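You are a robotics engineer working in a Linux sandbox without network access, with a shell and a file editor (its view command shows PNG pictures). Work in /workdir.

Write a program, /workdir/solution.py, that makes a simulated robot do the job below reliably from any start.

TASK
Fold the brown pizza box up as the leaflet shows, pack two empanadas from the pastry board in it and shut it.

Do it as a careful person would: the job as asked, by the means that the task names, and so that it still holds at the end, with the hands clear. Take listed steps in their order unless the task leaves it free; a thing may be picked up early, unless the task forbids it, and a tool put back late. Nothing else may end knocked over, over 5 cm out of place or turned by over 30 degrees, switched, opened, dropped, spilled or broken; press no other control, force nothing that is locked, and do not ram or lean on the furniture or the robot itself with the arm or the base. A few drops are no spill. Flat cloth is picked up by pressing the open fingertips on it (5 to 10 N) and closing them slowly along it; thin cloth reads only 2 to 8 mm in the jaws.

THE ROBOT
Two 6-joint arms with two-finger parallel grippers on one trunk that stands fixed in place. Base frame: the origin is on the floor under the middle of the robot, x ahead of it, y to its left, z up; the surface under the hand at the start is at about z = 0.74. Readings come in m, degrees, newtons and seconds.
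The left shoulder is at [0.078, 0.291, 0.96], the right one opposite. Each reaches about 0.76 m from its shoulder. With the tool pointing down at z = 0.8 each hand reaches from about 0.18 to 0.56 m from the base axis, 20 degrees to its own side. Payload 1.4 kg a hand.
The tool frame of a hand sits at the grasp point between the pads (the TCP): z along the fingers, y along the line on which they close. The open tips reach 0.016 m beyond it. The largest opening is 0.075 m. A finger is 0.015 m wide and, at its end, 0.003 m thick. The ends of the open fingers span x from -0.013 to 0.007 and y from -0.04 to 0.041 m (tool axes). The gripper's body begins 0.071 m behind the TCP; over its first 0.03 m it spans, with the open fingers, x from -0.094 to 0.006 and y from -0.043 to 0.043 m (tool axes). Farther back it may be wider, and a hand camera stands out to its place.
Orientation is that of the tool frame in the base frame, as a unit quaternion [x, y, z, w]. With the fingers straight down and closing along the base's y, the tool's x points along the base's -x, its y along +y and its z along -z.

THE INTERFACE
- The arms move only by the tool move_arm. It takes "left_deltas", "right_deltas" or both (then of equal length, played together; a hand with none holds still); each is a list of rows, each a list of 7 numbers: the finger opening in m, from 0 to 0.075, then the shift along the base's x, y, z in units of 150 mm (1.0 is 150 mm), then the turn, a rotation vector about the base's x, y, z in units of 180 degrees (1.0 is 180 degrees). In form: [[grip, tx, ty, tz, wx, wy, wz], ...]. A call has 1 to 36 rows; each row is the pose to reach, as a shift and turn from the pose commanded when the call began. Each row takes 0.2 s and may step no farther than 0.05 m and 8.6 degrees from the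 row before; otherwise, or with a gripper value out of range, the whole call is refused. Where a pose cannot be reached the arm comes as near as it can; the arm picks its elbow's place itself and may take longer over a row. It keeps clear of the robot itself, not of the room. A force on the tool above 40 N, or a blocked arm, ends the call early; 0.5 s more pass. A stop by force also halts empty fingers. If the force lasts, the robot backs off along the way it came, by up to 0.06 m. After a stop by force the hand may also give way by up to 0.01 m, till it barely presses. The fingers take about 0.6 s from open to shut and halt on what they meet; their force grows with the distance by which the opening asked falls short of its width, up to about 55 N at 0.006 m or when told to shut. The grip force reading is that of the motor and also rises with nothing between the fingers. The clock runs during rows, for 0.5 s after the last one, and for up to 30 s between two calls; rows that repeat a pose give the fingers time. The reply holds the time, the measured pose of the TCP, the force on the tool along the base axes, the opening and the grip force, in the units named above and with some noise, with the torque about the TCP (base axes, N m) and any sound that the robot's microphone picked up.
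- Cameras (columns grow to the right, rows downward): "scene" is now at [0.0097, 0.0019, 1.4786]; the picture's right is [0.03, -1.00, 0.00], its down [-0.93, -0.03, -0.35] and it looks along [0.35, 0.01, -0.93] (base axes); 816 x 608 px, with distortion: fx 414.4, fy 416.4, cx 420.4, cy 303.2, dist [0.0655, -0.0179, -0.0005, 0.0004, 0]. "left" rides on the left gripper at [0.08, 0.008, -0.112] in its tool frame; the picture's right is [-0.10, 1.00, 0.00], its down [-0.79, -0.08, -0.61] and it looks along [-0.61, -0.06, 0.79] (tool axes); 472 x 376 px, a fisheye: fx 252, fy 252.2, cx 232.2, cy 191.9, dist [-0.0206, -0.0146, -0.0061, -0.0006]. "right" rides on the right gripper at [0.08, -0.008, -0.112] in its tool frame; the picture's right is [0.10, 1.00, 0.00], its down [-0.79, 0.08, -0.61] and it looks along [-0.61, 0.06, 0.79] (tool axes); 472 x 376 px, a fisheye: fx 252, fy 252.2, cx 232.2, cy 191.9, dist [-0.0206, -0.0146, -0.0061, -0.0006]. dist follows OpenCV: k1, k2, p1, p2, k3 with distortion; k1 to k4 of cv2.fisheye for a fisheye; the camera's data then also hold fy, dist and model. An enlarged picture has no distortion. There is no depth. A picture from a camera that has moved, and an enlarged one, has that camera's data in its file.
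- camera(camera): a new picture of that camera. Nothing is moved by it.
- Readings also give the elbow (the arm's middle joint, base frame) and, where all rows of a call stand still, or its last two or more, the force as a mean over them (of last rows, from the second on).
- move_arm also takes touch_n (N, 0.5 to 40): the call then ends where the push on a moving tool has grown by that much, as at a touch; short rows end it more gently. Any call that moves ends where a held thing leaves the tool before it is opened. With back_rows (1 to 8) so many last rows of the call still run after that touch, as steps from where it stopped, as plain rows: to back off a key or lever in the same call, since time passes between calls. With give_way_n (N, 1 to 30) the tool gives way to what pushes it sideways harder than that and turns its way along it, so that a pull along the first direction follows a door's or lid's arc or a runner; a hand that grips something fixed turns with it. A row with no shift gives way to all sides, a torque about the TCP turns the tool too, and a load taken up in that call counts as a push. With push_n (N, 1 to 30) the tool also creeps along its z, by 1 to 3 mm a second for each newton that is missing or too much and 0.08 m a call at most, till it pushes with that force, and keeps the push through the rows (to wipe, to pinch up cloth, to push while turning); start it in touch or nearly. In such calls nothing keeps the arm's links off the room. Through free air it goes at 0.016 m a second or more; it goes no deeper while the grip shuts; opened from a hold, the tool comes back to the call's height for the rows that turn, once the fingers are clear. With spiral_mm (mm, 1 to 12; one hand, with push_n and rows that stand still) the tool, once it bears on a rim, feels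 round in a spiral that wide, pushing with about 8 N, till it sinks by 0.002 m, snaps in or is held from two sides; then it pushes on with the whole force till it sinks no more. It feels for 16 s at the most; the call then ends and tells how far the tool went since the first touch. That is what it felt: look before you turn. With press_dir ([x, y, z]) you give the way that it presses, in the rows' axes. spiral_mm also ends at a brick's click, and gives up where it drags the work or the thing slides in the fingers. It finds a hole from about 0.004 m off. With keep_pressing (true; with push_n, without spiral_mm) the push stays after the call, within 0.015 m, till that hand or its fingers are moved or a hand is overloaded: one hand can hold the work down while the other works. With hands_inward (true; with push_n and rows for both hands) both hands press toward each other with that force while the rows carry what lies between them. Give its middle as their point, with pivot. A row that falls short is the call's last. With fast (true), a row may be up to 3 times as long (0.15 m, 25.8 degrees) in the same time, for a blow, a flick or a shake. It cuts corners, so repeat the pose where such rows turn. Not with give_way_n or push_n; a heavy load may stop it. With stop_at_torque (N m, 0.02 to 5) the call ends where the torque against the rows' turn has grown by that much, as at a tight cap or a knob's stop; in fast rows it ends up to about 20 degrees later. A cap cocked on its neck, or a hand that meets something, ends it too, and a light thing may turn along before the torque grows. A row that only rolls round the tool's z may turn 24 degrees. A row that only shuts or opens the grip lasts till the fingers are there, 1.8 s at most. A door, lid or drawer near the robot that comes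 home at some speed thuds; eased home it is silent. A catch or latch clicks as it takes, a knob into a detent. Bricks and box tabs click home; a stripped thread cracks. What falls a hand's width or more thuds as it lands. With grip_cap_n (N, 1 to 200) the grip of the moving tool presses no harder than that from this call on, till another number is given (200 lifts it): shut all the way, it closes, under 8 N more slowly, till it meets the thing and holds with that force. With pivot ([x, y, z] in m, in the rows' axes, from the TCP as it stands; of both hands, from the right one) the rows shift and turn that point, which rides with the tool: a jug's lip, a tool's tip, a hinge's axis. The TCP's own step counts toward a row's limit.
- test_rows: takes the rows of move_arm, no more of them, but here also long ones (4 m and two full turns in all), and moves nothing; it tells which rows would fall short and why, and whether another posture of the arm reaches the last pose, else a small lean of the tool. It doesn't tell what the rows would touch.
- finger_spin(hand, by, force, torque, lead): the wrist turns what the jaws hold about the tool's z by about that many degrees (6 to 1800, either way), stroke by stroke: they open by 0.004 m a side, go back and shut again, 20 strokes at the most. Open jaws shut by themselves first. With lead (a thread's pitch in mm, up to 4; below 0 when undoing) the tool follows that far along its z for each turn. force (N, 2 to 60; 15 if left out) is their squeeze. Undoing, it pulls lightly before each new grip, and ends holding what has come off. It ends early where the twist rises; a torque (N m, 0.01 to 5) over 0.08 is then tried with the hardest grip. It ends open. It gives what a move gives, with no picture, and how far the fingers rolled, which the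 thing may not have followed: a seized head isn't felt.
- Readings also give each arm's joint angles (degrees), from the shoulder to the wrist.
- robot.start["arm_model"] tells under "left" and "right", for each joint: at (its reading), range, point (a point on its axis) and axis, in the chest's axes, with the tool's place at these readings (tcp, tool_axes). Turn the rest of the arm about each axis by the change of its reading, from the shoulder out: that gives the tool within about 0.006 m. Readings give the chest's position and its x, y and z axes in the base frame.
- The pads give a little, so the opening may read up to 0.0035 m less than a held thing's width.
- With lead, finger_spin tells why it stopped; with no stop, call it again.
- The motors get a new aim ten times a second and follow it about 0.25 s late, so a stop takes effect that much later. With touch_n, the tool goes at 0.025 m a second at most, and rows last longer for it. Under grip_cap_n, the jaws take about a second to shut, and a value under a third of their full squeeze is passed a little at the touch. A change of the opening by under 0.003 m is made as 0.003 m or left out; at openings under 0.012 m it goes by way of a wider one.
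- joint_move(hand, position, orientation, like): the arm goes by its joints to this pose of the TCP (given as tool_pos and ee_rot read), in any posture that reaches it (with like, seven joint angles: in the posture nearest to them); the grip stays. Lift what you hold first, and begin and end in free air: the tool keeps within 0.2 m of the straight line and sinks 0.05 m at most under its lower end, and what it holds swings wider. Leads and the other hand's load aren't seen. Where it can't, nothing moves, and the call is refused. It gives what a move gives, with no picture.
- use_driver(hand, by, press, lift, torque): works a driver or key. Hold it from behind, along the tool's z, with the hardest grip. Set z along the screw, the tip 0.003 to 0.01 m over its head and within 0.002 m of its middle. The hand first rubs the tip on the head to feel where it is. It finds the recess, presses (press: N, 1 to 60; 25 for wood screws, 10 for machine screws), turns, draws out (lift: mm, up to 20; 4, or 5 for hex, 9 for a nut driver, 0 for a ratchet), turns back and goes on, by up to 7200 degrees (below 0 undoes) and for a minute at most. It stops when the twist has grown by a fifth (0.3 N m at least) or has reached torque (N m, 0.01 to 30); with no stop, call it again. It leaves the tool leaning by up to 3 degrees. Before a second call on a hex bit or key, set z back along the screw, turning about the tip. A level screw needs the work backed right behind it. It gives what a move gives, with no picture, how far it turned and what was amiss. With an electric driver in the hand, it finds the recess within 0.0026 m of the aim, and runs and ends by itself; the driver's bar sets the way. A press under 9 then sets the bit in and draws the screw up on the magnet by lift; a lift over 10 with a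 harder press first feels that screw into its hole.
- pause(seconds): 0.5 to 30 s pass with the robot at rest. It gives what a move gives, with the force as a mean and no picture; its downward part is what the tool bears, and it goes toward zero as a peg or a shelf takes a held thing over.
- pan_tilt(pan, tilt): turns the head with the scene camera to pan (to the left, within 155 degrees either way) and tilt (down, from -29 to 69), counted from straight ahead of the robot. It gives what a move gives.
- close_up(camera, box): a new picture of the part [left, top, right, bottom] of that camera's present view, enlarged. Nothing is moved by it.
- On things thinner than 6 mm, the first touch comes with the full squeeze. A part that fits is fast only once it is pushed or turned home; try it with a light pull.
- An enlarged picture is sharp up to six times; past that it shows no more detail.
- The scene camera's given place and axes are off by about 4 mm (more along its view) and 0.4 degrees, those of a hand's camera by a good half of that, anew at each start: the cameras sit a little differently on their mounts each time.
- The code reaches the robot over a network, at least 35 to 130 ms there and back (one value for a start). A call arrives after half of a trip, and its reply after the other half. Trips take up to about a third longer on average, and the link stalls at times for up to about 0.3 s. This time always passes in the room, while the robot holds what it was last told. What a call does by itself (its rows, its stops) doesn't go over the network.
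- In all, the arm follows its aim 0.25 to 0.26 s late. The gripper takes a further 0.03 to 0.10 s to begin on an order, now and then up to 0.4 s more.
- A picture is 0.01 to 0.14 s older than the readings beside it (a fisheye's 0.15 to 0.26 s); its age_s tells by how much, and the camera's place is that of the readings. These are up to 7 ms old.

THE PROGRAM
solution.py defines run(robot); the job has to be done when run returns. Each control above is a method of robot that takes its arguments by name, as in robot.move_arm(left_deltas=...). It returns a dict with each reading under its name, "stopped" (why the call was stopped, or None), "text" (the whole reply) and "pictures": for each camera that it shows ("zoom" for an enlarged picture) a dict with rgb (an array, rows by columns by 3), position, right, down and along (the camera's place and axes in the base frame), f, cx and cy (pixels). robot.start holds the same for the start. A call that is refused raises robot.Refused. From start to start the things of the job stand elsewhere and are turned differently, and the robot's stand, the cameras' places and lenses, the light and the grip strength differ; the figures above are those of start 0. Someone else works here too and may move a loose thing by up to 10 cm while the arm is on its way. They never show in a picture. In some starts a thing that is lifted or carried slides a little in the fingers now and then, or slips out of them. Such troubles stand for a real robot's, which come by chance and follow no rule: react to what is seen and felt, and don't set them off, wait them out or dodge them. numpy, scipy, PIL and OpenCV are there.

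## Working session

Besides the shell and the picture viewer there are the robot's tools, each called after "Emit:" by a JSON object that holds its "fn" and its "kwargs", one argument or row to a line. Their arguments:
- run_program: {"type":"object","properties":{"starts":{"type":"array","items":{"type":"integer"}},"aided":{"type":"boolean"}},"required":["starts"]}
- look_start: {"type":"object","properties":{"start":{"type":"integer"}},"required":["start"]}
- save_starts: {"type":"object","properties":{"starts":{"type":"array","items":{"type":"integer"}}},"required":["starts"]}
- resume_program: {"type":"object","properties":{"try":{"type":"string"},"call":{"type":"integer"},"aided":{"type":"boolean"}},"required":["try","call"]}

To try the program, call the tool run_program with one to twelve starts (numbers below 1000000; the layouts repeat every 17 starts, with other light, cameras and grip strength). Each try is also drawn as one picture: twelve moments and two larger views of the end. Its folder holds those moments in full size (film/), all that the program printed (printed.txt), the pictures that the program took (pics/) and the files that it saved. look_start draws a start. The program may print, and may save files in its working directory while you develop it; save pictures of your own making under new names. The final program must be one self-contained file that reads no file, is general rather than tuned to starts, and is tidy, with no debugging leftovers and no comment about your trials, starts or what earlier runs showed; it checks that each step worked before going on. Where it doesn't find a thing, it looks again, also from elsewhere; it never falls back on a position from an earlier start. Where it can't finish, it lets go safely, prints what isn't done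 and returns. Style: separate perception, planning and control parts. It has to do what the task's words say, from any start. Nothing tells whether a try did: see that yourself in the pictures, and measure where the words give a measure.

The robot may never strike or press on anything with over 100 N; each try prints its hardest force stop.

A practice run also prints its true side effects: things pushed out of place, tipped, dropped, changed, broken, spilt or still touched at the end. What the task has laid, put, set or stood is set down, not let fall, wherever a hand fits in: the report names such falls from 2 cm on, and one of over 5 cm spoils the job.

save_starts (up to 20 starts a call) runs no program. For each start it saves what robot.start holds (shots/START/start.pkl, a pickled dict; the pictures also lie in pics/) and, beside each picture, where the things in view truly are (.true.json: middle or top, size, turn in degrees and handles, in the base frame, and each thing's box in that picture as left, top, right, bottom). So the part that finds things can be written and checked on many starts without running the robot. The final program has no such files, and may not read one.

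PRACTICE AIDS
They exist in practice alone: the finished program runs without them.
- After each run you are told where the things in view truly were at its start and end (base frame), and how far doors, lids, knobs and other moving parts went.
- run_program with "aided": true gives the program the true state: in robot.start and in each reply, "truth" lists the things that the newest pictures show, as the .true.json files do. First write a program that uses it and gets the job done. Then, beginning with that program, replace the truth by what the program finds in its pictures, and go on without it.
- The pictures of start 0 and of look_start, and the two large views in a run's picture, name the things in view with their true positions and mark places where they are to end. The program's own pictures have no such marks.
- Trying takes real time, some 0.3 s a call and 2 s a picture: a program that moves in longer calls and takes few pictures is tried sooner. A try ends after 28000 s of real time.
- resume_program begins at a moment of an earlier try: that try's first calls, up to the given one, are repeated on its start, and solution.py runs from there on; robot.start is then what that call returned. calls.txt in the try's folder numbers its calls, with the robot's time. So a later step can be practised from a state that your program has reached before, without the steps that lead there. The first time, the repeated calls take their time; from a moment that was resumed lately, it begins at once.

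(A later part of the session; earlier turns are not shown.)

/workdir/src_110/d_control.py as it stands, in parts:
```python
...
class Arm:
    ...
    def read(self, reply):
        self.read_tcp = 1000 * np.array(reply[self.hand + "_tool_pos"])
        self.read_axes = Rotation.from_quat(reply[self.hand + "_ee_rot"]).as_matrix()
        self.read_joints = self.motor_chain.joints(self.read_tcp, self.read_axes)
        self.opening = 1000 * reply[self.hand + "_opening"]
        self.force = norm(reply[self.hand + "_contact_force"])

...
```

```bash
cd /workdir && sed -n 1,205p src/g_job.py
```

```text
# ---------------------------------------------------------------------------------------
# The job
# ---------------------------------------------------------------------------------------

class Step:
    """A part of the job: when it is done, which strokes may do it, and what they should leave.

    `teams` gives alternatives; each is a list of strokes for the working hand, and maybe one for the other.
    """

    tries, needed = 6, True
    result = {}         # the creases as the step should leave them
    watch = {}          # the creases to measure after each attempt, with their least and most angle
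    stages = ({},)      # the states in which it calls for different strokes
    headroom = 80       # how high a hand has to rise to be clear of the box

    def __init__(self):
        self.upset = None       # what broke the last attempt off
        self.chosen = ()        # its strokes
        self.carried = []       # the kinds of stroke that were carried through since the last setback
        self.failed = []        # the stances of attempts that came to nothing

    def outcomes(self, box):
        return [Outcome({}, self.watch), Outcome(self.result, self.watch)]

    def weigh(self, strokes):
        for stroke in strokes:
            stroke.cost += self.failed.count(stroke.stance)
        return strokes

    def choose(self, job):
        return job.planner.choose([list(map(self.weigh, team)) for team in self.teams(job.box)])

    def perform(self, job, stroke, holder=None):
        if holder:
            job.bring(holder)
            holder.run(job.bot)
        job.bring(stroke)
        stroke.run(job.bot)
        self.review(job, stroke)

    def review(self, job, stroke):
        job.park(stroke.hand, box=job.box.folded(self.result))
        job.look(self.outcomes(job.box))

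    def progress(self, box):
        return sum(box.angles[name] for name in self.watch)


def pinches(kind, box, panel, asides, hands=HANDS, leans=(0, 10, -8, 20)):
    along_u = PANELS[panel].outward[0] == 0
    cameras = {"left": (180,) if along_u else (90, 270), "right": (180,) if along_u else (270, 90)}
    return [([kind(hand, box, camera, lean, cost + i / 4 + (hand != hands[0]) / 2, panel=panel, aside=aside)
              for hand in hands for i, aside in enumerate(asides)
              for camera, lean, cost in level_stances(cameras[hand], leans)],)]


class RaiseSide(Step):
    tries = 10

    def __init__(self, side):
        super().__init__()
        self.what, self.sign, self.panel = f"raise the {side} side", SIDES[side], side + " side"
        ears = [f"{side} {end} ear" for end in ("front", "back")]
        self.result = {self.panel: 86, **dict.fromkeys(ears, -20)}
        self.watch = {self.panel: (0, 95), **dict.fromkeys(ears, (-50, 0))}
        self.stages = ({self.panel: 0}, {self.panel: 12})

    def done(self, job):
        return job.box.angles[self.panel] >= (84 if self.carried.count(Sweep) < 2 else 79)

    def teams(self, box):
        if box.angles[self.panel] < (20 if self.upset else 5) and self.carried.count(FirstLift) < 2:
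            return pinches(FirstLift, box, self.panel, (0, 20, -20))
        teams = []
        for hand, way, cameras in (("left", 1, (90, 270, 135, 225, 180)), ("right", -1, (270, 90, 225, 135, 180))):
            sweeps = [Sweep(hand, box, camera, lean, cost + i / 2 + (way < 0) / 2, panel=self.panel, aside=way * aside)
                      for i, aside in enumerate((10, 40))
                      for camera, lean, cost in stances(cameras if self.sign > 0 else cameras[:2],
                                                        (0, 6 * self.sign), (0, 15 * way, 30 * way))]
            spots = [(-u * self.sign, -way * v) for v in (15, 40) for u in (0, 20, 35)]
            teams.append((sweeps, holders(other(hand), box, spots, 22)))
        return teams


class FoldEar(Step):
    def __init__(self, side, end):
        super().__init__()
        self.what, self.side, self.end = f"fold the {side} {end} ear in", side, end
        self.ear = f"{side} {end} ear"
        self.result, self.watch = {self.ear: 87}, {self.ear: (-50, 100), side + " side": (55, 95)}

    def done(self, job):
        return job.box.angles[self.ear] >= 72

    def teams(self, box):
        way, teams = 1 if self.end == "back" else -1, []
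        bearings = ((180 + 90 * way, 0), (180 + 70 * way, 0), (180 + 55 * way, 0), (180, 55), (180 - 20 * way, 50))
        for hand, outward in (("left", 1), ("right", -1)):
            folds = [EarFold(hand, box, camera, lean, cost + i / 4 + (outward != way), side=self.side, end=self.end,
                             swivel=swivel) for i, (bearing, swivel) in enumerate(bearings)
                     for camera, lean, cost in stances((bearing,), (0, -9, 6), np.array([0, 12, 22, -8]) * outward)]
            spots = [(0, -95 * way)] if outward == way else [(-u * SIDES[self.side], 100 * way) for u in (45, 62)]
            teams.append((folds, holders(other(hand), box, spots, 20)))
        return teams


class StraightenSide(Step):
    tries, needed = 2, False

    def __init__(self, side):
        super().__init__()
        self.what, self.sign, self.panel = f"straighten the {side} side", SIDES[side], side + " side"
        self.result, self.watch, self.stages = {self.panel: 86}, {self.panel: (55, 95)}, ({self.panel: 72},)

    def done(self, job):
        return job.box.angles[self.panel] >= 82

    def teams(self, box):
        return [([Straighten(hand, box, *stance, panel=self.panel, aside=35 * way)
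                  for stance in stances(cameras, (14 * self.sign, 5 * self.sign), (0, 15 * way, 30 * way))],
                 holders(other(hand), box, [(0, -95 * way)], 20))
                for hand, way, cameras in (("right", -1, (270, 125, 235, 180)), ("left", 1, (90, 235, 125, 180)))]


class CloseFront(Step):
    what, tries, headroom = "fold the front wall over and click its tabs in", 14, 110
    result = {"front wall": 89.5, "wall top": 87, "inner wall": 92.5, "near side": 89.5, "far side": 89.5,
              **{f"{side} {end} ear": 88 for side in SIDES for end in ("front", "back")}}
    watch = {"front wall": (0, 95), "wall top": (0, 100), "inner wall": (0, 115)}
    stages = ({}, {"inner wall": 10})

    def done(self, job):
        """Without a click, the wall has to stay doubled and upright after it has been pressed home twice."""
        wall = job.box.angles["front wall"]
        seated = job.bot.clicks > 0 or (self.carried.count(FrontWall) >= 2 and wall > 85)
        return seated and wall > 80 and self.progress(job.box) > 245

    def choose(self, job):
        """How far a wall that stands up is curled shows only from behind it."""
        wall = job.box.angles["front wall"]
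        if self.progress(job.box) > 40 and wall < 80:
            job.park()
            if job.peer("left", 90, (0, 20, 90), (0, 10)):
                job.box = job.glance("left", {**self.watch, "front wall": (max(wall - 8, 0), wall + 8)})
        return super().choose(job)

    def teams(self, box):
        if self.progress(box) < (15 if self.upset else 4.5) and self.carried.count(FirstLift) < 2:
            return pinches(FirstLift, box, "inner wall", (0, -15), ("right",), (20, 27, 10, 0))
        rolls = [FrontWall("right", box, *stance) for stance in level_stances((180,), (12, 0, 25))]
        return [(rolls, holders("left", box, [(0, 50), (0, 35), (0, 95)], 22))]


class BendFlap(Step):
    """The flap is left springy: pressing on the front wall from inside, it is what keeps the lid shut."""

    tries = 12

    def __init__(self, panel, enough):
        super().__init__()
        self.what, self.panel, self.enough = f"bend the lid's {panel} up", panel, enough
        self.result, self.watch = {panel: enough + 6}, {panel: (0, 100)}
        self.stages = ({panel: 0}, {panel: 25})

    def done(self, job):
        return job.box.angles[self.panel] >= self.enough

    def teams(self, box):
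        kind = FirstLift if box.angles[self.panel] < 13 else Curl
        return pinches(kind, box, self.panel, (0, -15) if self.panel == "flap" else (10, 20))

    def outcomes(self, box):
        """Seen from the head, the flap looks alike at two angles; but one stroke bends it only so far."""
        if self.panel != "flap":
            return super().outcomes(box)
        likely = np.clip(1.5 * box.angles["flap"] + 4, 18, 90)
        ranges = {"flap": (0, likely + 6)}
        return [Outcome({}, ranges), Outcome({"flap": likely}, ranges)]

    def review(self, job, stroke):
        """Seen from the head, the far wing looks flatter than it is."""
        super().review(job, stroke)
        if self.panel == "far wing" and job.box.angles[self.panel] < 25:
            job.box = job.box.folded({self.panel: 1.25 * job.box.angles[self.panel]})


class CreaseBackWall(Step):
    what, headroom = "crease the back wall", 190
    result, watch = {"back wall": 34}, {"back wall": (0, 70), "lid": (0, 50)}

    def done(self, job):
        return job.box.angles["back wall"] >= 20

    def teams(self, box):
        lifts = [RaiseLid("left", box, camera, lean, cost + (side == "far"), side=side) for side, sign in SIDES.items()
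                 for camera, lean, cost in stances((90,), (-1.5 * sign,), (0, 7))]
        holds = [Hold("right", box, *stance, spot=spot, force=15) for spot in ((0, -18), (18, -15))
                 for stance in stances((180, 215), (0, -15), (-25, -35))]
        return [(lifts, holds)]


class Pack(Step):
```

```bash
cd /workdir && cat dev/fl.py; ls runs | tail -60 | tr '\n' ' '
```

```text
import glob,re,sys,collections
T=collections.defaultdict(list)
for pat in sys.argv[1:]:
  for f in sorted(glob.glob(f'/workdir/runs/{pat}/log.txt')):
    L=open(f).read().splitlines()
    for i,l in enumerate(L):
        if ' STEP ' in l: step=l.split('STEP ')[1].split(' box')[0][-22:]
        if 'strokes (FirstLift' in l:
            m=re.search(r'FirstLift\((\w+), (\d+), \[(.*?)\]',l); lean=max((float(x) for x in m[3].split()),key=abs); Rs=[];res='';op=''
            for k in L[i+1:]:
                if ' STEP ' in k: break
                if 'FirstLift' in k and re.search(r'F \[ *0 +0 -(2\d|1[5-9])',k): Rs.append(re.search(r' R(\d+)',k)[1])
                if 'SETBACK' in k: res+='STOP' if 'force' in k else 'X'
                if ' LOOK ' in k: res+=' '+'/'.join(re.findall(r':-?\d+/(-?\d+|\?)',k)[:1]) if 'front' not in step and 'tabs' not in step else ''
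            if 'tabs' in step: res+=' '+str(sum(int(x) for x in re.findall(r'\b(?:IW|WT)=(\d+)',k.split('TRUE')[-1])))
            T[step,m[1],m[2],lean].append('>'.join(Rs)+res)
for k in sorted(T): print(*k,len(T[k]),' | '.join(T[k][:22]))
100_start72 100_start74 100_start78 100_start80 100_start84 100_start85 101_start100 101_start102 101_start86 101_start88 101_start89 101_start90 101_start92 101_start94 101_start95 101_start97 101_start98 101_start99 102_start86 103_start103 103_start104 103_start105 103_start106 103_start107 103_start108 103_start109 103_start110 103_start112 103_start114 103_start116 103_start118 104_start118 105_start119 105_start123 105_start125 105_start126 105_start128 105_start129 105_start130 105_start131 105_start132 105_start133 105_start134 105_start135 106_start119 107_start119 108_start132 109_start132 110_start136 110_start137 110_start138 110_start139 110_start141 110_start144 110_start146 110_start149 110_start150 110_start151 110_start152 110_start153 
```

```bash
cd /workdir && sed -n 330,560p src/g_job.py
```

```text
def make_steps():
    return [RaiseSide("far"), RaiseSide("near"),
            *(FoldEar(side, end) for side in ("near", "far") for end in ("back", "front")),
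            StraightenSide("far"), StraightenSide("near"), CloseFront(),
            BendFlap("far wing", 84), BendFlap("near wing", 84), BendFlap("flap", 44),
            CreaseBackWall(), Pack(), ShutLid()]


class Job:
    TABLE = 740.0
    GAZES = ((15, 62), (40, 55), (-20, 55), (10, 45))       # pan and tilt
    VIEWS = ((90, (-60, 90, 72), (0, 0)), (90, (110, 40, 72), (0, 10)), (130, (20, -60, 72), (0, 25)),
             (180, (-30, -90, 72), (-10, 0)), (170, (0, 20, 90), (-25, 0)), (180, (-20, 150, 120), (5, 20)),
             (245, (60, 110, 72), (0, 0)))                  # the left hand's bearing, place and lean

    def __init__(self, robot):
        self.bot = Bot(robot)
        self.eyes, self.planner = Eyes(self.bot), Planner(self.bot.arms)
        self.box, self.empanadas = Box((400, 100, self.TABLE), 0), []
        self.sightings = {hand: ([], []) for hand in HANDS}
        self.steps = make_steps()

    def prepare(self):
        self.persist("find the box", self.survey)
        for _ in range(4):
            if self.persist("move the box within reach", self.relocate):
                break
        for hand in HANDS:
            self.persist("calibrate an arm", lambda: self.calibrate(hand))

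    def work(self):
        while self.steps:
            self.achieve(self.steps[0])
            self.steps.pop(0)

    def persist(self, what, action, tries=4):
        for _ in range(tries):
            try:
                return action()
            except Setback as setback:
                note("SETBACK", what, setback)
                self.recover(Step(), setback)
        raise GiveUp(f"could not {what}")

    def achieve(self, step):
        for _ in range(step.tries):
            if step.done(self):
                break
            note_step(self, step)
            before = step.progress(self.box)
            try:
                step.perform(self, *self.strokes_for(step))
                step.upset, step.carried = None, [*step.carried, type(step.chosen[0])]
                self.planner.wary = False
            except Setback as setback:
                note("SETBACK", step.what, setback)
                step.upset, step.carried = setback, []
                self.recover(step, setback)
            if step.upset or (step.watch and step.progress(self.box) < before + 3):
                step.failed += [stroke.stance for stroke in step.chosen]
        if step.needed and not step.done(self):
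            raise GiveUp(f"could not {step.what}")
        self.box = self.box.folded({name: angle for name, angle in step.result.items() if name not in step.watch})

    def strokes_for(self, step):
        for _ in range(3):
            step.chosen = step.choose(self) or ()
            if step.chosen:
                note("strokes", step.chosen)
                self.park(other(step.chosen[-1].hand), only=True)
                return step.chosen
            self.park()
            self.look(whole=True)
            self.relocate()
        raise Setback("the hands cannot reach")

    # Seeing

    def survey(self):
        self.park()
        for pan, tilt in self.GAZES:
            self.bot.call("pan_tilt", pan=pan, tilt=tilt)
            box = self.eyes.find_blank(self.TABLE)
            if box:
                self.box = box
                return self.look(whole=True)
        raise Setback("the blank is not seen")

    def look(self, outcomes=(Outcome({}, {}),), whole=False):
        self.box = self.eyes.box_from_above(self.box, outcomes)
        note_look(self, "look", self.box, outcomes[0].ranges)
        if whole:
            self.empanadas, self.planner.surroundings = self.eyes.table(self.box)

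    def glance(self, hand, watch=None, loaded=False):
        box = self.eyes.box_from_hand(hand, self.box, watch, loaded)
        note_look(self, "glance " + hand, box, watch)
        return box

    def peer(self, hand, bearing, place, lean):
        """Holds the hand's camera about so over the box, if it can; for the right hand all is mirrored."""
        way, (u, v, z), swings = 1 if hand == "left" else -1, place, np.array([0, -15, 15])
        cameras = [180 + way * (bearing + more - 180) for more in (0, 20, -20)]
        views = [Peer(hand, self.box, camera, leans, cost + i / 2, place=(u + more, way * v, z))
                 for i, more in enumerate((0, -50, 50))
                 for camera, leans, cost in stances(cameras, lean[0] + swings, way * (lean[1] - swings))]
        chosen = self.planner.choose([(views,)], spare=1)
        with suppress(NoWay):
            if chosen:
                self.travel(hand, chosen[0].hover())
                self.bot.settle(hand, 1)
                return True
        return False

    def search_empanadas(self):
        """Looks over the table with each hand's camera for what the head's camera does not show."""
        for hand, y in (("right", -200), ("right", -20), ("left", 150)):
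            if len(self.empanadas) < 2:
                self.park(other(hand), only=True)
                self.travel(hand, Aim(np.array([400, y, 1010.0]), DOWN))
                self.empanadas += [e for e in self.eyes.empanadas(self.eyes.hand(hand), self.box, self.planner.surroundings)
                                   if all(norm(e.middle - known.middle) > 40 for known in self.empanadas)]

    def calibrate(self, hand):
        """Finds where the hand really is from its camera's views of the flat blank, and from a touch."""
        arm, (sightings, touches) = self.bot.arms[hand], self.sightings[hand]
        way = 1 if hand == "left" else -1
        fresh = [sighting for view in self.VIEWS if self.peer(hand, *view) for sighting in self.eyes.sight_hand(hand, self.box)]
        self.park(hand)
        before = self.box
        self.look()
        if norm(self.box.place - before.place) > 3:
            raise Setback("the blank has moved")
        sightings += fresh
        if len(sightings) < 4 or not arm.calibrate(sightings, touches):
            raise Setback("too few views of the blank agree")
        for spots in ([(-60, 60 * way), (0, 60 * way)], [(90, 0), (50, 20 * way)]):
            chosen = self.planner.choose([(holders(hand, self.box, spots, 6),)])
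            if chosen:
                self.bring(chosen[0])
                chosen[0].run(self.bot)
                touches.append((arm.joints - arm.offsets, self.TABLE + CARD - 0.3))
                arm.calibrate(sightings, touches)
                self.lift(hand, Step.headroom)
        self.park(hand)

    # Moving

    def travel(self, hand, aim, box=None):
        self.bot.play({hand: self.planner.route(hand, aim, box or self.box)}, NO_CAP)

    def bring(self, stroke, box=None):
        """Takes the hand to the stroke's start, and sets the stroke by that box or by what the hand's camera sees."""
        self.travel(stroke.hand, stroke.hover())
        self.bot.pin_down(stroke.hand)
        stroke.box = box or self.glance(stroke.hand)

    def lift(self, hand, height):
        """Lets go, takes the load off the hand and raises it straight up, as far as it can go of that way."""
        arm = self.bot.arms[hand]
        aim, up = arm.aim, arm.headroom(self.TABLE + height - arm.shape.hand[:, 2].min())
        opening = np.clip(arm.opening + 10, 36, WIDEST) if aim.opening == SHUT else aim.opening
        if up > 12 or aim.wrench.any() or aim.opening == SHUT:
            outward = Y if hand == "left" else -Y
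            for aside in (0 * Y, 30 * outward, 30 * X, 70 * outward, 50 * (outward - X)):
                with suppress(NoWay):
                    self.bot.move({hand: [Aim(aim.tcp + aside / 5, aim.axes, opening, rows=3),
                                          Aim(aim.tcp + aside + up * Z, aim.axes, opening)]}, speed=120)
                    return
            raise NoWay(f"the {hand} hand cannot rise")

    def park(self, first="left", only=False, height=Step.headroom, box=None):
        hands = (first,) if only else (first, other(first))
        for hand in hands:
            place = np.array(self.planner.PARK[hand], float)
            if norm(self.bot.arms[hand].aim.tcp - place) > 40:
                self.lift(hand, height)
                self.bot.pin_down(hand)
                self.travel(hand, Aim(place, DOWN), box)
        for hand in hands:
            self.bot.pin_down(hand)

    def relocate(self):
        """Moves the box to where the coming steps can be done; False if it ends well off that place."""
        needs, angles = [], {}
        for step in self.steps:
            needs += [(step.teams, {**angles, **stage}) for stage in (step.stages if needs else ({}, *step.stages[1:]))]
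            angles = {**angles, **step.result}
        strokes = self.planner.relocation(self.box, needs)
        if not strokes:
            raise Setback("no place for the box")
        start, goal = self.box, strokes[0].way[-1]
        if len(strokes) == 1:
            self.bring(strokes[0])
        else:
            for drag in strokes:
                self.travel(drag.hand, drag.hover())
            self.look()
            if start.way_to(self.box) > 20:
                raise Setback("the box has moved")
        strokes[0].run(self.bot, *strokes[1:])
        self.box, self.planner.wary = goal, False
        self.park()
        self.look(whole=True)
        return self.box.way_to(goal) < 20

    def recover(self, step, setback):
        """Gets the hands clear, and looks what has become of things."""
        self.planner.wary = isinstance(setback, NoWay)
        working = step.chosen[0].hand if step.chosen else "left"
        for height, first in itertools.product((step.headroom, Step.headroom), (working, other(working))):
            with suppress(Setback):
                self.park(first, height=height)
                return self.look(step.outcomes(self.box), whole=True) if self.eyes.table_edges else None
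            note("SETBACK in recovery", _S.get("last"))
        raise GiveUp("could not get the hands clear and see the box again")

    def let_go(self):
        for hand in HANDS:
            with suppress(Setback):
                self.lift(hand, Step.headroom)


def run(robot):
    job = Job(robot)
    try:
        job.prepare()
        job.work()
    except GiveUp as reason:
        job.let_go()
        print(f"Gave up: {reason}. Not done: {'; '.join(step.what for step in job.steps)}.")
```

```bash
cd /workdir && cat > dev/fl2.py <<'E'
import glob,re,sys,collections
T=collections.defaultdict(list)
KEY={'far side':'FS','near side':'NS','far wing':'FW','near wing':'NW','flap':'FL','tabs':'IW'}
for pat in sys.argv[2:]:
  for f in sorted(glob.glob(f'/workdir/runs/{pat}/log.txt')):
    L=open(f).read().splitlines()
    for i,l in enumerate(L):
        if ' STEP ' in l: step=l.split('STEP ')[1].split(' box')[0]
        if 'strokes (FirstLift' in l:
            m=re.search(r'FirstLift\((\w+), (\d+), \[(.*?)\]',l); lean=max((float(x) for x in m[3].split()),key=abs)
            name=[k for k in KEY if k in step][0]
            rows=[]
            for k in L[i+1:]:
                if ' STEP ' in k or 'LOOK' in k: break
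                mm=re.search(r'FirstLift . tip \[(.*?)\].* R(\d+) o(\d+)(.*)\|',k)
                if mm:
                    a=re.search(r'\b'+KEY[name]+r'=(-?\d+)',mm[4])
                    rows.append((float(mm[1].split()[2]),int(mm[2]),int(mm[3]),int(a[1]) if a else 0))
            if len(rows)==5:
                T[name,m[1],m[2],lean].append((f.split('/')[-2].replace('_start',':'),rows))
for k in sorted(T):
    good=sum(r[4][3]>=8 for _,r in T[k])
    print(*k,'n',len(T[k]),'good',good)
    if sys.argv[1] in k[0]:
        for n,r in T[k]: print('    ',n,'z%.1f R%d o%d'%r[1][:3],'| z%.1f R%d o%d a%d'%r[2],'| o%d a%d'%r[3][2:],'->',r[4][3])
E
grep -h "STEP bend" runs/110_start138/log.txt | head -3 | cut -c1-300; python3 dev/fl2.py 'near side' '103*' '105*' '110*'
```

```text
556 721s STEP bend the lid's far wing up box [397.9  31.8  -4.8] FBE=88 FFE=88 FS=90 W=90 IW=115 NBE=88 NFE=88 NS=90 WT=79 TRUE FBE=89 FFE=90 FS=90 W=89 IW=92 NBE=89 NFE=90 NS=89 WT=87 |396,32,-5
576 753s STEP bend the lid's far wing up box [399.5  31.8  -5.3] FBE=88 FFE=88 FS=90 FW=1 W=90 IW=115 NBE=88 NFE=88 NS=90 WT=79 TRUE FBE=89 FFE=90 FS=90 W=89 IW=92 NBE=89 NFE=90 NS=89 WT=87 |399,32,-5
596 783s STEP bend the lid's far wing up box [402.4  31.8  -5.6] FBE=88 FFE=88 FS=90 FW=1 W=90 IW=115 NBE=88 NFE=88 NS=90 WT=79 TRUE FBE=89 FFE=90 FS=90 FW=2 W=89 IW=92 NBE=89 NFE=90 NS=89 WT=87 |401,32,-5
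far side left 270 -0.0 n 6 good 0
far side left 270 8.0 n 1 good 0
far side left 90 -8.0 n 3 good 1
far side left 90 0.0 n 35 good 8
far side left 90 10.0 n 7 good 4
far side left 90 20.0 n 2 good 1
far wing left 270 -0.0 n 3 good 1
far wing left 90 -8.0 n 4 good 0
far wing left 90 0.0 n 45 good 14
far wing left 90 10.0 n 3 good 2
flap left 180 -0.0 n 39 good 34
near side left 90 -8.0 n 4 good 2
     105:129 z4.5 R13 o63 | z4.2 R30 o62 a0 | o50 a38 -> 14
     110:146 z4.5 R13 o63 | z3.8 R26 o62 a0 | o49 a37 -> 14
     110:153 z3.5 R12 o63 | z2.6 R30 o62 a2 | o27 a0 -> 0
     110:153 z4.2 R13 o64 | z3.0 R30 o63 a2 | o37 a0 -> 0
near side left 90 0.0 n 32 good 17
     103:103 z2.8 R10 o64 | z3.1 R30 o61 a1 | o51 a15 -> 14
     103:104 z3.9 R10 o63 | z2.7 R29 o63 a0 | o52 a38 -> 15
     103:105 z2.7 R11 o64 | z2.0 R28 o62 a1 | o52 a15 -> 0
     103:107 z4.9 R11 o63 | z1.7 R30 o63 a0 | o55 a37 -> 13
     103:108 z3.5 R11 o63 | z2.1 R29 o62 a0 | o52 a14 -> 0
     103:109 z3.2 R11 o64 | z2.5 R29 o60 a0 | o49 a24 -> 13
     103:110 z4.0 R11 o63 | z2.4 R29 o61 a1 | o54 a38 -> 14
     103:114 z3.2 R12 o64 | z2.8 R29 o61 a0 | o53 a37 -> 14
     103:116 z3.4 R12 o64 | z2.1 R28 o62 a1 | o24 a12 -> 0
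     103:118 z2.4 R11 o64 | z2.3 R28 o58 a1 | o51 a37 -> 12
     105:119 z3.4 R13 o63 | z3.8 R29 o63 a1 | o54 a39 -> 14
     105:123 z4.0 R11 o64 | z3.1 R29 o61 a0 | o38 a13 -> 0
     105:125 z2.4 R13 o64 | z4.6 R27 o60 a1 | o28 a12 -> 0
     105:126 z3.3 R12 o64 | z4.0 R29 o62 a1 | o53 a38 -> 14
     105:128 z3.7 R10 o64 | z2.6 R27 o61 a2 | o50 a17 -> 14
     105:130 z2.7 R12 o64 | z4.0 R28 o62 a1 | o56 a40 -> 14
     105:131 z2.7 R12 o64 | z2.9 R29 o62 a0 | o55 a36 -> 13
     105:132 z3.3 R12 o64 | z3.1 R30 o58 a1 | o39 a12 -> 0
     105:133 z3.6 R12 o64 | z2.2 R29 o59 a1 | o50 a16 -> 13
     105:134 z2.1 R12 o64 | z1.2 R29 o63 a2 | o55 a39 -> 15
     105:135 z2.6 R11 o64 | z2.8 R29 o61 a1 | o46 a14 -> 0
     105:135 z2.8 R11 o64 | z3.3 R29 o57 a15 | o45 a47 -> 21
     110:136 z3.8 R12 o63 | z2.2 R29 o63 a2 | o48 a14 -> 0
     110:137 z2.8 R11 o63 | z3.5 R29 o63 a0 | o53 a19 -> 14
     110:138 z3.2 R11 o63 | z2.5 R29 o60 a1 | o0 a13 -> 0
     110:139 z2.7 R12 o64 | z2.5 R29 o62 a0 | o52 a21 -> 14
     110:141 z4.9 R12 o63 | z2.0 R28 o61 a0 | o26 a14 -> 0
     110:144 z4.5 R12 o64 | z2.8 R30 o63 a0 | o53 a13 -> 0
     110:149 z3.2 R13 o64 | z2.2 R28 o60 a0 | o29 a13 -> 0
     110:150 z3.2 R11 o64 | z1.6 R30 o60 a1 | o44 a13 -> 0
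     110:151 z2.6 R10 o64 | z1.7 R28 o61 a2 | o43 a13 -> 0
     110:152 z2.1 R9 o64 | z2.8 R29 o61 a2 | o20 a14 -> 0
near side right 270 -20.0 n 1 good 0
     103:112 z6.5 R13 o64 | z4.8 R31 o62 a0 | o0 a10 -> 0
near wing left 270 8.0 n 2 good 2
near wing left 90 -8.0 n 4 good 2
near wing left 90 0.0 n 31 good 26
tabs left 180 -20.0 n 1 good 0
tabs left 180 -10.0 n 7 good 0
tabs left 180 -0.0 n 10 good 0
tabs right 180 -27.0 n 3 good 0
tabs right 180 -20.0 n 20 good 1
tabs right 180 -10.0 n 8 good 1
tabs right 180 -0.0 n 4 good 1
tabs right 180 8.0 n 1 good 0
```

```bash
cd /workdir && cat > dev/fl2.py <<'E'
import glob,re,sys,collections
KEY={'far side':'FS','near side':'NS','far wing':'FW','near wing':'NW','flap':'FL','tabs':'IW'}
for pat in sys.argv[1:]:
  for f in sorted(glob.glob(f'/workdir/runs/{pat}/log.txt')):
    L=open(f).read().splitlines(); out=collections.defaultdict(list)
    for i,l in enumerate(L):
        if ' STEP ' in l: step=l.split('STEP ')[1].split(' box')[0]; sl=l
        if 'strokes (FirstLift' in l:
            name=[k for k in KEY if k in step][0]
            if name in('tabs','flap'): continue
            a=re.search(r'\b'+KEY[name]+r'=(-?\d+)',sl.split('TRUE')[1]); ang=int(a[1]) if a else 0
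            rows=[]
            for k in L[i+1:]:
                if ' STEP ' in k or 'LOOK' in k: break
                mm=re.search(r'FirstLift . tip \[(.*?)\].* R(\d+) o(\d+)(.*)\|',k)
                if mm:
                    a=re.search(r'\b'+KEY[name]+r'=(-?\d+)',mm[4]); ang=int(a[1]) if a else ang
                    rows.append((float(mm[1].split()[2]),int(mm[2]),int(mm[3]),ang))
            if len(rows)==5: out[KEY[name]].append('%d(R%d,o%d)'%(ang,rows[2][1],rows[3][2]))
            else: out[KEY[name]].append('x')
    print(f.split('/')[-2].replace('_start',':'),' | '.join(k+' '+' '.join(v) for k,v in out.items()))
E
python3 dev/fl2.py '103*' '105*' '110*'
```

```text
103:103 FS 9(R21,o50) | NS 14(R30,o51) | FW 18(R23,o47) | NW 0(R29,o37) 2(R26,o37) 20(R28,o53)
103:104 FS 10(R21,o45) | NS 15(R29,o52) | FW 19(R23,o14) | NW 20(R27,o54)
103:105 FS 5(R22,o36) 18(R21,o50) | NS 15(R28,o52) | FW 8(R22,o41) 16(R22,o40) | NW 21(R25,o47)
103:106 FS 8(R20,o46) | NS x x | FW 18(R21,o49) | NW 19(R25,o43)
103:107 FS 2(R21,o33) 7(R22,o34) | NS 13(R30,o55) | FW 19(R21,o48) | NW 20(R28,o51)
103:108 FS 14(R22,o54) | NS 14(R29,o52) x | FW 12(R24,o26) 26(R22,o50) | NW 20(R28,o51)
103:109 FS 7(R22,o34) | NS 13(R29,o49) | FW 11(R21,o44) 13(R21,o33) | NW 21(R29,o48)
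103:110 FS 12(R24,o53) | NS 14(R29,o54) | FW 14(R21,o26) | NW 15(R26,o33)
103:112 FS 8(R22,o49) | NS 10(R31,o0) | FW 6(R22,o41) 21(R23,o33) | NW 20(R26,o52)
103:114 FS 6(R24,o46) 6(R22,o42) | NS 14(R29,o53) | FW 10(R23,o27) | NW 20(R30,o53)
103:116 FS 14(R22,o46) | NS 12(R28,o24) | FW 18(R24,o52) | NW 20(R28,o51)
103:118 FS 5(R23,o31) 17(R21,o54) | NS 12(R28,o51)
105:119 FS 6(R22,o46) 10(R22,o43) | NS 14(R29,o54)
105:123 FS 7(R22,o41) 17(R21,o47) | NS 13(R29,o38) | FW 18(R22,o50) | NW 18(R29,o46)
105:125 FS 13(R23,o54) | NS 12(R27,o28) | FW 17(R22,o46) | NW 20(R28,o50)
105:126 FS 6(R21,o47) 19(R22,o52) | NS 14(R29,o53) | FW 11(R22,o41) 20(R21,o32) | NW 21(R29,o53)
105:128 FS 5(R21,o44) 5(R21,o39) | NS 14(R27,o50) | FW 10(R21,o42) 18(R21,o40) | NW 21(R27,o53)
105:129 FS 6(R21,o43) 11(R21,o42) | NS 14(R30,o50) | FW 14(R22,o43) | NW 20(R27,o52)
105:130 FS 4(R21,o29) 9(R21,o36) | NS 14(R28,o56) | FW 16(R21,o32) | NW 20(R27,o51)
105:131 FS 7(R21,o35) | NS 13(R29,o55) | FW 20(R22,o42) | NW 21(R29,o49)
105:132 FS 7(R23,o48) 19(R21,o55) | NS 12(R30,o39) | FW 19(R21,o52) | NW 21(R28,o50)
105:133 FS 15(R22,o20) | NS 13(R29,o50) | FW 18(R22,o52) | NW 21(R29,o50)
105:134 FS 15(R21,o49) | NS 15(R29,o55) | FW 10(R22,o44) 16(R22,o37) | NW 21(R29,o50)
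105:135 FS x 8(R22,o27) | NS 14(R29,o46) 21(R29,o45) | FW 8(R23,o35) 18(R22,o38) | NW 20(R28,o48)
110:136 FS 6(R23,o39) 9(R24,o38) | NS 14(R29,o48) | FW 14(R22,o48) 24(R23,o38) | NW 4(R26,o38) 25(R25,o51)
110:137 FS 8(R22,o50) | NS 14(R29,o53) | FW 17(R22,o46) 18(R22,o32) | NW 21(R25,o49)
110:138 FS 4(R23,o28) 7(R23,o27) | NS 13(R29,o0) | FW 3(R20,o34) 2(R22,o43) 3(R21,o34) 4(R23,o35) 12(R21,o34) 18(R20,o31) | NW 20(R28,o43)
110:139 FS 5(R23,o42) x 13(R23,o50) | NS 14(R29,o52) | FW 18(R23,o29) | NW 20(R26,o55)
110:141 FS 12(R23,o47) | NS 14(R28,o26) | FW 11(R23,o45) 28(R20,o47) | NW 20(R25,o50)
110:144 FS x 20(R21,o43) | NS 13(R30,o53) | FW 17(R21,o15) | NW 20(R26,o52)
110:146 FS 8(R22,o22) | NS 14(R26,o49) | FW 18(R22,o32) | NW 20(R26,o49)
110:149 FS 6(R21,o50) 13(R22,o41) | NS 13(R28,o29) | FW 3(R23,o38) 18(R22,o46) | NW 16(R28,o44)
110:150 FS 4(R19,o15) 9(R21,o44) | NS 13(R30,o44) | FW 5(R22,o42) 17(R23,o27) | NW 20(R28,o54)
110:151 FS 5(R22,o0) 18(R22,o54) | NS 13(R28,o43) | FW 2(R22,o18) 4(R20,o38) 3(R22,o11) 6(R22,o30) 23(R22,o48) | NW 6(R30,o33) 27(R29,o48)
110:152 FS 8(R21,o48) | NS 14(R29,o20) | FW 18(R22,o43) | NW 19(R27,o51)
110:153 FS 5(R22,o44) 6(R23,o31) | NS 2(R30,o27) 2(R30,o37)
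```

```bash
cd /workdir && sed -n 150,166p runs/110_start153/calls.txt | cut -c1-260; sed -n 1,308p src/d_control.py
```

```text
150 226.3 s test_rows
151 227.9 s move_arm
152 227.9 s test_rows
153 228.9 s move_arm
154 228.9 s test_rows
155 229.9 s move_arm
156 230.0 s test_rows
157 232.1 s move_arm
158 232.2 s test_rows
159 239.8 s move_arm
160 239.8 s test_rows
161 241.6 s move_arm
162 241.6 s test_rows
163 244.6 s move_arm
164 244.7 s test_rows
165 246.4 s move_arm
166 246.5 s test_rows


# ---------------------------------------------------------------------------------------
# Control: soft arms that follow aims
# ---------------------------------------------------------------------------------------

SHUT = -1.0         # as an opening: squeeze
NO_WRENCH = np.zeros(6)
NO_CAP = 200
LASTING_FORCE = 30      # if it reads more for a while, the robot may ease off by itself


@dataclass
class Aim:
    """A pose for a hand, the force and torque it is to exert there, and the rows it may take."""

    tcp: np.ndarray
    axes: np.ndarray
    opening: float = 0.0
    wrench: np.ndarray = field(default_factory=NO_WRENCH.copy)
    rows: int = 0           # 0: as many as the distance needs
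    box: Box = None         # the box's state at that moment, where it differs from the stroke's start


def easing(rows):
    """Shares of a way, one for each row, that end gently."""
    return np.r_[np.arange(1, rows), rows - np.array([0.45, 0.12, 0])] / rows


class Arm:
    """Knows where a hand really is, and commands beyond an aim by what the joints will lag.

    `goal` is the wanted (joint angles, opening, wrench); `sense` is the way each joint last turned.
    """

    STIFFNESS = 1000.0 * np.array([80, 80, 80, 10, 10, 10])     # N mm for each radian
    FRICTION = np.radians([0.42, 0, 0, 0.6, 0.9, 0.95])
    FRICTION_BY_LOAD = np.radians([0, 0.17, 0.19, 0.5, 0.5, 0])
    SAG = np.radians([0, 0.1, 0.15, 0.1, 0, 0])
    FLEX = np.radians([0.055, 0.055, 0.055, 0.13, 0.13, 0.13])  # for each N m
    PLAY = np.radians([0.2, 0.22, 0.17, 0.2, 0.2, 0.5])
    PLAY_TORQUE = np.array([0.5, 0.7, 0.7, 0.2, 0.2, 0.1])

    def __init__(self, hand, start):
        self.hand = hand
        self.motor_chain = Chain(start, hand)       # as the robot reads itself
        self.chain = copy.copy(self.motor_chain)    # as calibrated
        self.offsets, self.mount = np.zeros(6), np.zeros(6)
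        self.sense, self.learned_friction = np.zeros(6), np.zeros((2, 6))
        self.read(start)
        self.accept_pose(min(self.opening, WIDEST))

    def read(self, reply):
        self.read_tcp = 1000 * np.array(reply[self.hand + "_tool_pos"])
        self.read_axes = Rotation.from_quat(reply[self.hand + "_ee_rot"]).as_matrix()
        self.read_joints = self.motor_chain.joints(self.read_tcp, self.read_axes)
        self.opening = 1000 * reply[self.hand + "_opening"]
        self.force = norm(reply[self.hand + "_contact_force"])

    def accept_pose(self, opening):
        self.commanded = (self.read_tcp, self.read_axes, opening)
        q = self.read_joints + self.offsets
        self.goal = (q + self.give(q, NO_WRENCH), opening, NO_WRENCH)

    def give(self, q, wrench):
        """How far flex and the gears' play take the joints beyond what their motors read."""
        linkage = self.chain.linkage(q)
        torques = 1.05 * linkage.loads() - linkage.torques(wrench) / 1000
        return self.FLEX * torques + self.PLAY * np.tanh(torques / self.PLAY_TORQUE - 1.5 * self.sense)

    @property
    def joints(self):
        q = self.read_joints + self.offsets
        return q + self.give(q, self.goal[2])

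    @property
    def pose(self):
        return self.chain.linkage(self.joints)

    @property
    def aim(self):
        linkage = self.chain.linkage(self.goal[0])
        return Aim(linkage.tcp, linkage.axes, *self.goal[1:])

    @property
    def shape(self):
        return Shape(self.pose, self.opening)

    def slack(self, q):
        """How many degrees the joints are from their limits; the nearly straight elbow counts for less."""
        room = (self.chain.limits + self.offsets[:, None] - q[:, None]) * (-1, 1)
        room[2, 0] /= 3.5
        return np.degrees(room.min())

    def allows(self, q, margin):
        return self.slack(q) > margin

    def headroom(self, wanted):
        """How much of that height the hand can rise straight up from its aim."""
        aim = self.aim
        while wanted > 0 and not self.allows(self.chain.joints(aim.tcp + wanted * Z, aim.axes), 2):
            wanted -= 5
        return max(wanted, 0)

    def pushing(self, q, wrench):
        """The joint angles to command so that the hand, held back at q, exerts the wrench."""
        return q + self.chain.linkage(q).torques(wrench) / self.STIFFNESS if wrench.any() else q

    def shapes(self, q, opening, wrench=NO_WRENCH):
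        """The arm as it really is, and as the robot takes it to be when it checks a command against itself."""
        return (Shape(self.chain.linkage(q), opening),
                Shape(self.motor_chain.linkage(self.pushing(q, wrench) - self.offsets), opening))

    def camera_motion(self):
        """The rigid motion from where the robot reads the hand's camera to where it really is."""
        pose = self.pose
        rotation = pose.axes @ from_rotvec(self.mount[3:]) @ self.read_axes.T
        return rotation, pose.tcp + pose.axes @ self.mount[:3] - rotation @ self.read_tcp

    def calibrate(self, sightings, touches):
        """Fits the joints' offsets, the arm's foot and the camera's mount; False if the data disagree.

        A sighting is (joint angles, TCP, axes) as the camera tells them; a touch is (joint angles, height).
        """
        spread = np.r_[[0.04] * 6, [2.5] * 3, [0.004] * 3, 6, 6, 3]

        def misfits(x):
            found = []
            for q, tcp, axes in sightings:
                pose = self.motor_chain.linkage(q + x[:6])
                found += [tcp - pose.tcp - pose.axes @ x[6:9] - x[12:],
                          170 * to_rotvec(axes @ (pose.axes @ from_rotvec(x[9:12])).T)]
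            for q, height in touches:
                pose = self.motor_chain.linkage(q + x[:6])
                found.append([2 * (height - (pose.tcp + pose.axes @ TIP)[2] - x[14])])
            return np.concatenate(found)

        x = least_squares(lambda x: np.r_[misfits(x), 0.7 * x / spread], np.zeros(15), x_scale=spread,
                          loss="soft_l1", f_scale=2).x
        errors = np.linalg.norm(misfits(x)[:6 * len(sightings)].reshape(-1, 6), axis=1)
        note(self.hand, "offsets", np.degrees(x[:6]), "mount", x[6:9], "foot", x[12:], "misfits", errors, misfits(x)[6 * len(sightings):] / 2)
        if errors.max() > 9:
            del sightings[errors.argmax()]
            return len(sightings) >= 4 and self.calibrate(sightings, touches)
        self.goal = (self.goal[0] + x[:6] - self.offsets, *self.goal[1:])
        self.offsets, self.mount, self.chain.base = x[:6], x[6:12], self.motor_chain.base + x[12:]
        return True

    def path(self, aims, speed, spin):
        """Goals for each row along straight lines through the aims."""
        goals, a, margin = [], self.aim, min(1.5, self.slack(self.goal[0]) - 0.3)
        for b in aims:
            rotation = to_rotvec(b.axes @ a.axes.T)
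            length, angle = norm(b.tcp - a.tcp), np.degrees(norm(rotation))
            rows = b.rows or max(1, int(np.ceil(5 * max(length / speed, angle / spin) - 1e-6)))
            gentle = b is aims[-1] and not b.rows and max(length / 8, angle / 1.7) > rows
            for t in easing(rows) if gentle else np.arange(1, rows + 1) / rows:
                q = self.chain.joints(a.tcp + t * (b.tcp - a.tcp), from_rotvec(t * rotation) @ a.axes)
                if not self.allows(q, margin):
                    raise NoWay(f"the {self.hand} hand cannot reach")
                opening = b.opening if SHUT in (a.opening, b.opening) else a.opening + t * (b.opening - a.opening)
                goals.append((q, opening, a.wrench + t * (b.wrench - a.wrench)))
            a = b
        return goals

    def command(self, goal):
        """Makes this the goal; returns the (TCP, axes, opening) to ask of the robot for it."""
        q, opening, wrench = goal
        self.sense = np.clip(self.sense + (q - self.goal[0]) / np.radians(0.05), -1, 1)
        self.goal = goal
        friction = (self.FRICTION + self.FRICTION_BY_LOAD * np.abs(self.chain.linkage(q).loads())
                    + np.where(self.sense > 0, *self.learned_friction))
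        q = self.pushing(q, wrench) - self.offsets - self.give(q, wrench) - self.SAG + friction * self.sense
        q[3:] = np.clip(q[3:], *(self.motor_chain.limits[3:] + [0.005, -0.005]).T)
        asked = self.motor_chain.linkage(q)
        return asked.tcp, asked.axes, float(np.clip(opening, 0, WIDEST))

    def learn(self):
        """Corrects the friction terms by what the free hand falls short; False if it is on its aim."""
        pose, aim = self.pose, self.aim
        if norm(pose.tcp - aim.tcp) < 1.2 and norm(to_rotvec(pose.axes @ aim.axes.T)) < 0.012:
            return False
        for j, error in enumerate(self.goal[0] - self.joints):
            least = np.radians((0.08, 0.08, 0.1, 0.15, 0.15, 0.3)[j])
            if abs(error) > least:
                if abs(self.sense[j]) == 1:
                    terms = self.learned_friction[int(self.sense[j] < 0)]
                    terms[j] = np.clip(terms[j] + 0.8 * error * self.sense[j], -0.012, 0.02)
                if error * self.sense[j] > 0 or abs(error) > 2 * least:
                    self.sense[j] = np.sign(error)
        return True


class Bot:
    """Both arms, and the line to the robot."""

    def __init__(self, robot):
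        self.robot = robot
        self.arms = {hand: Arm(hand, robot.start) for hand in HANDS}
        self.clicks = 0
        self.astray = set()     # the hands whose command is only roughly known

    def call(self, name, **arguments):
        try:
            reply = getattr(self.robot, name)(**arguments)
        except self.robot.Refused as refusal:
            raise NoWay(f"{name} was refused: {refusal}") from refusal
        if "left_tool_pos" in reply:
            for arm in self.arms.values():
                arm.read(reply)
        self.clicks += sum(line.count("click") for line in reply["text"].splitlines() if line.startswith("heard"))
        return reply

    def move(self, aims, speed=150, spin=25, cap=None):
        """Takes each hand through its aims. False if something slipped from the fingers on the way."""
        return self.play({hand: self.arms[hand].path(aims[hand], speed, spin) for hand in aims}, cap)

    def play(self, paths, cap=None):
        before = {hand: (arm.goal, arm.sense) for hand, arm in self.arms.items()}
        commands, short = self._commands(paths), False
        for first in range(0, len(next(iter(commands.values()))), 36):
            batch = {hand: poses[first:first + 36] for hand, poses in commands.items()}
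            arguments = {f"{hand}_deltas": self._rows(hand, poses) for hand, poses in batch.items()}
            try:
                verdict = self.call("test_rows", **arguments)["text"]
                if "short" in verdict:
                    raise NoWay(verdict)
                reply = self.call("move_arm", **arguments, **({"grip_cap_n": cap} if cap else {}))
            except NoWay:
                for hand in paths:
                    arm = self.arms[hand]
                    arm.goal, arm.sense = before[hand] if first == 0 else ((arm.joints, *arm.goal[1:]), arm.sense)
                raise
            if reply["stopped"]:
                return self._stopped(reply["stopped"], paths)
            short |= "short" in reply["text"]
            for hand, poses in batch.items():
                self.arms[hand].commanded = poses[-1]
        self._check_presses(paths)
        if short:
            self.astray.update(paths)
            raise NoWay("a hand fell short")
        return True

    def settle(self, hand, rounds=3):
        arm = self.arms[hand]
        for _ in range(rounds):
            if arm.learn():
                self.play({hand: [arm.goal] * 2})

    def pin_down(self, hand):
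        """Gives a hand in free air its command outright, if that is in doubt."""
        arm = self.arms[hand]
        tcp, axes, _ = arm.commanded
        if hand in self.astray or norm(arm.pose.tcp - arm.aim.tcp) > 18:
            note("PIN", hand, arm.pose.tcp - arm.aim.tcp)
            with suppress(NoWay):
                self.call("joint_move", hand=hand, position=(tcp / 1000).tolist(),
                          orientation=Rotation.from_matrix(axes).as_quat().tolist())
                self.astray.discard(hand)

    def _commands(self, paths):
        """The poses to ask for, as many for each hand, in steps that the robot accepts."""
        commands = {hand: [self.arms[hand].commanded] for hand in paths}
        for row in range(max(map(len, paths.values()))):
            steps = {hand: (commands[hand][-1], self.arms[hand].command(path[min(row, len(path) - 1)]))
                     for hand, path in paths.items()}
            turns = {hand: to_rotvec(b[1] @ a[1].T) for hand, (a, b) in steps.items()}
            parts = 1 + int(max(max(norm(b[0] - a[0]) / 48, np.degrees(norm(turns[hand])) / 8.3)
                                for hand, (a, b) in steps.items()))
            for hand, (a, b) in steps.items():
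                commands[hand] += [(a[0] + t * (b[0] - a[0]), from_rotvec(t * turns[hand]) @ a[1], b[2])
                                   for t in np.arange(1, parts + 1) / parts]
        return {hand: poses[1:] for hand, poses in commands.items()}

    def _rows(self, hand, poses):
        tcp, axes, _ = self.arms[hand].commanded
        return [[opening / 1000, *((p - tcp) / 150).tolist(), *(to_rotvec(r @ axes.T) / np.pi).tolist()]
                for p, r, opening in poses]

    def _check_presses(self, hands):
        hard = [hand for hand in hands if self.arms[hand].force > LASTING_FORCE + 1]
        if hard:
            note("hard", [self.arms[hand].force for hand in hard])
            self.call("pause", seconds=0.5)
            eased = [hand for hand in hard if self.arms[hand].force < LASTING_FORCE / 2]
            if eased:
                self._restart(eased)
                raise Setback("the robot eased a press off")

    def _stopped(self, reason, paths):
        note("STOP", reason)
        pressing = {hand: [arm.goal] * 3 for hand, arm in self.arms.items() if hand not in paths and arm.goal[2].any()}
        slipped = "held thing" in reason
        self._restart(HANDS, slipped)
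        if not slipped:
            raise Setback(reason)
        if pressing:
            self.play(pressing)
        return False

    def _restart(self, hands, slipped=False):
        """The robot has made these hands' measured poses their commands."""
        for hand in hands:
            arm = self.arms[hand]
            wanted, opening = arm.goal[1], np.clip(arm.opening, 0, WIDEST)
            arm.accept_pose(opening if slipped else SHUT if wanted == SHUT else max(wanted, opening))
            self.astray.add(hand)
```

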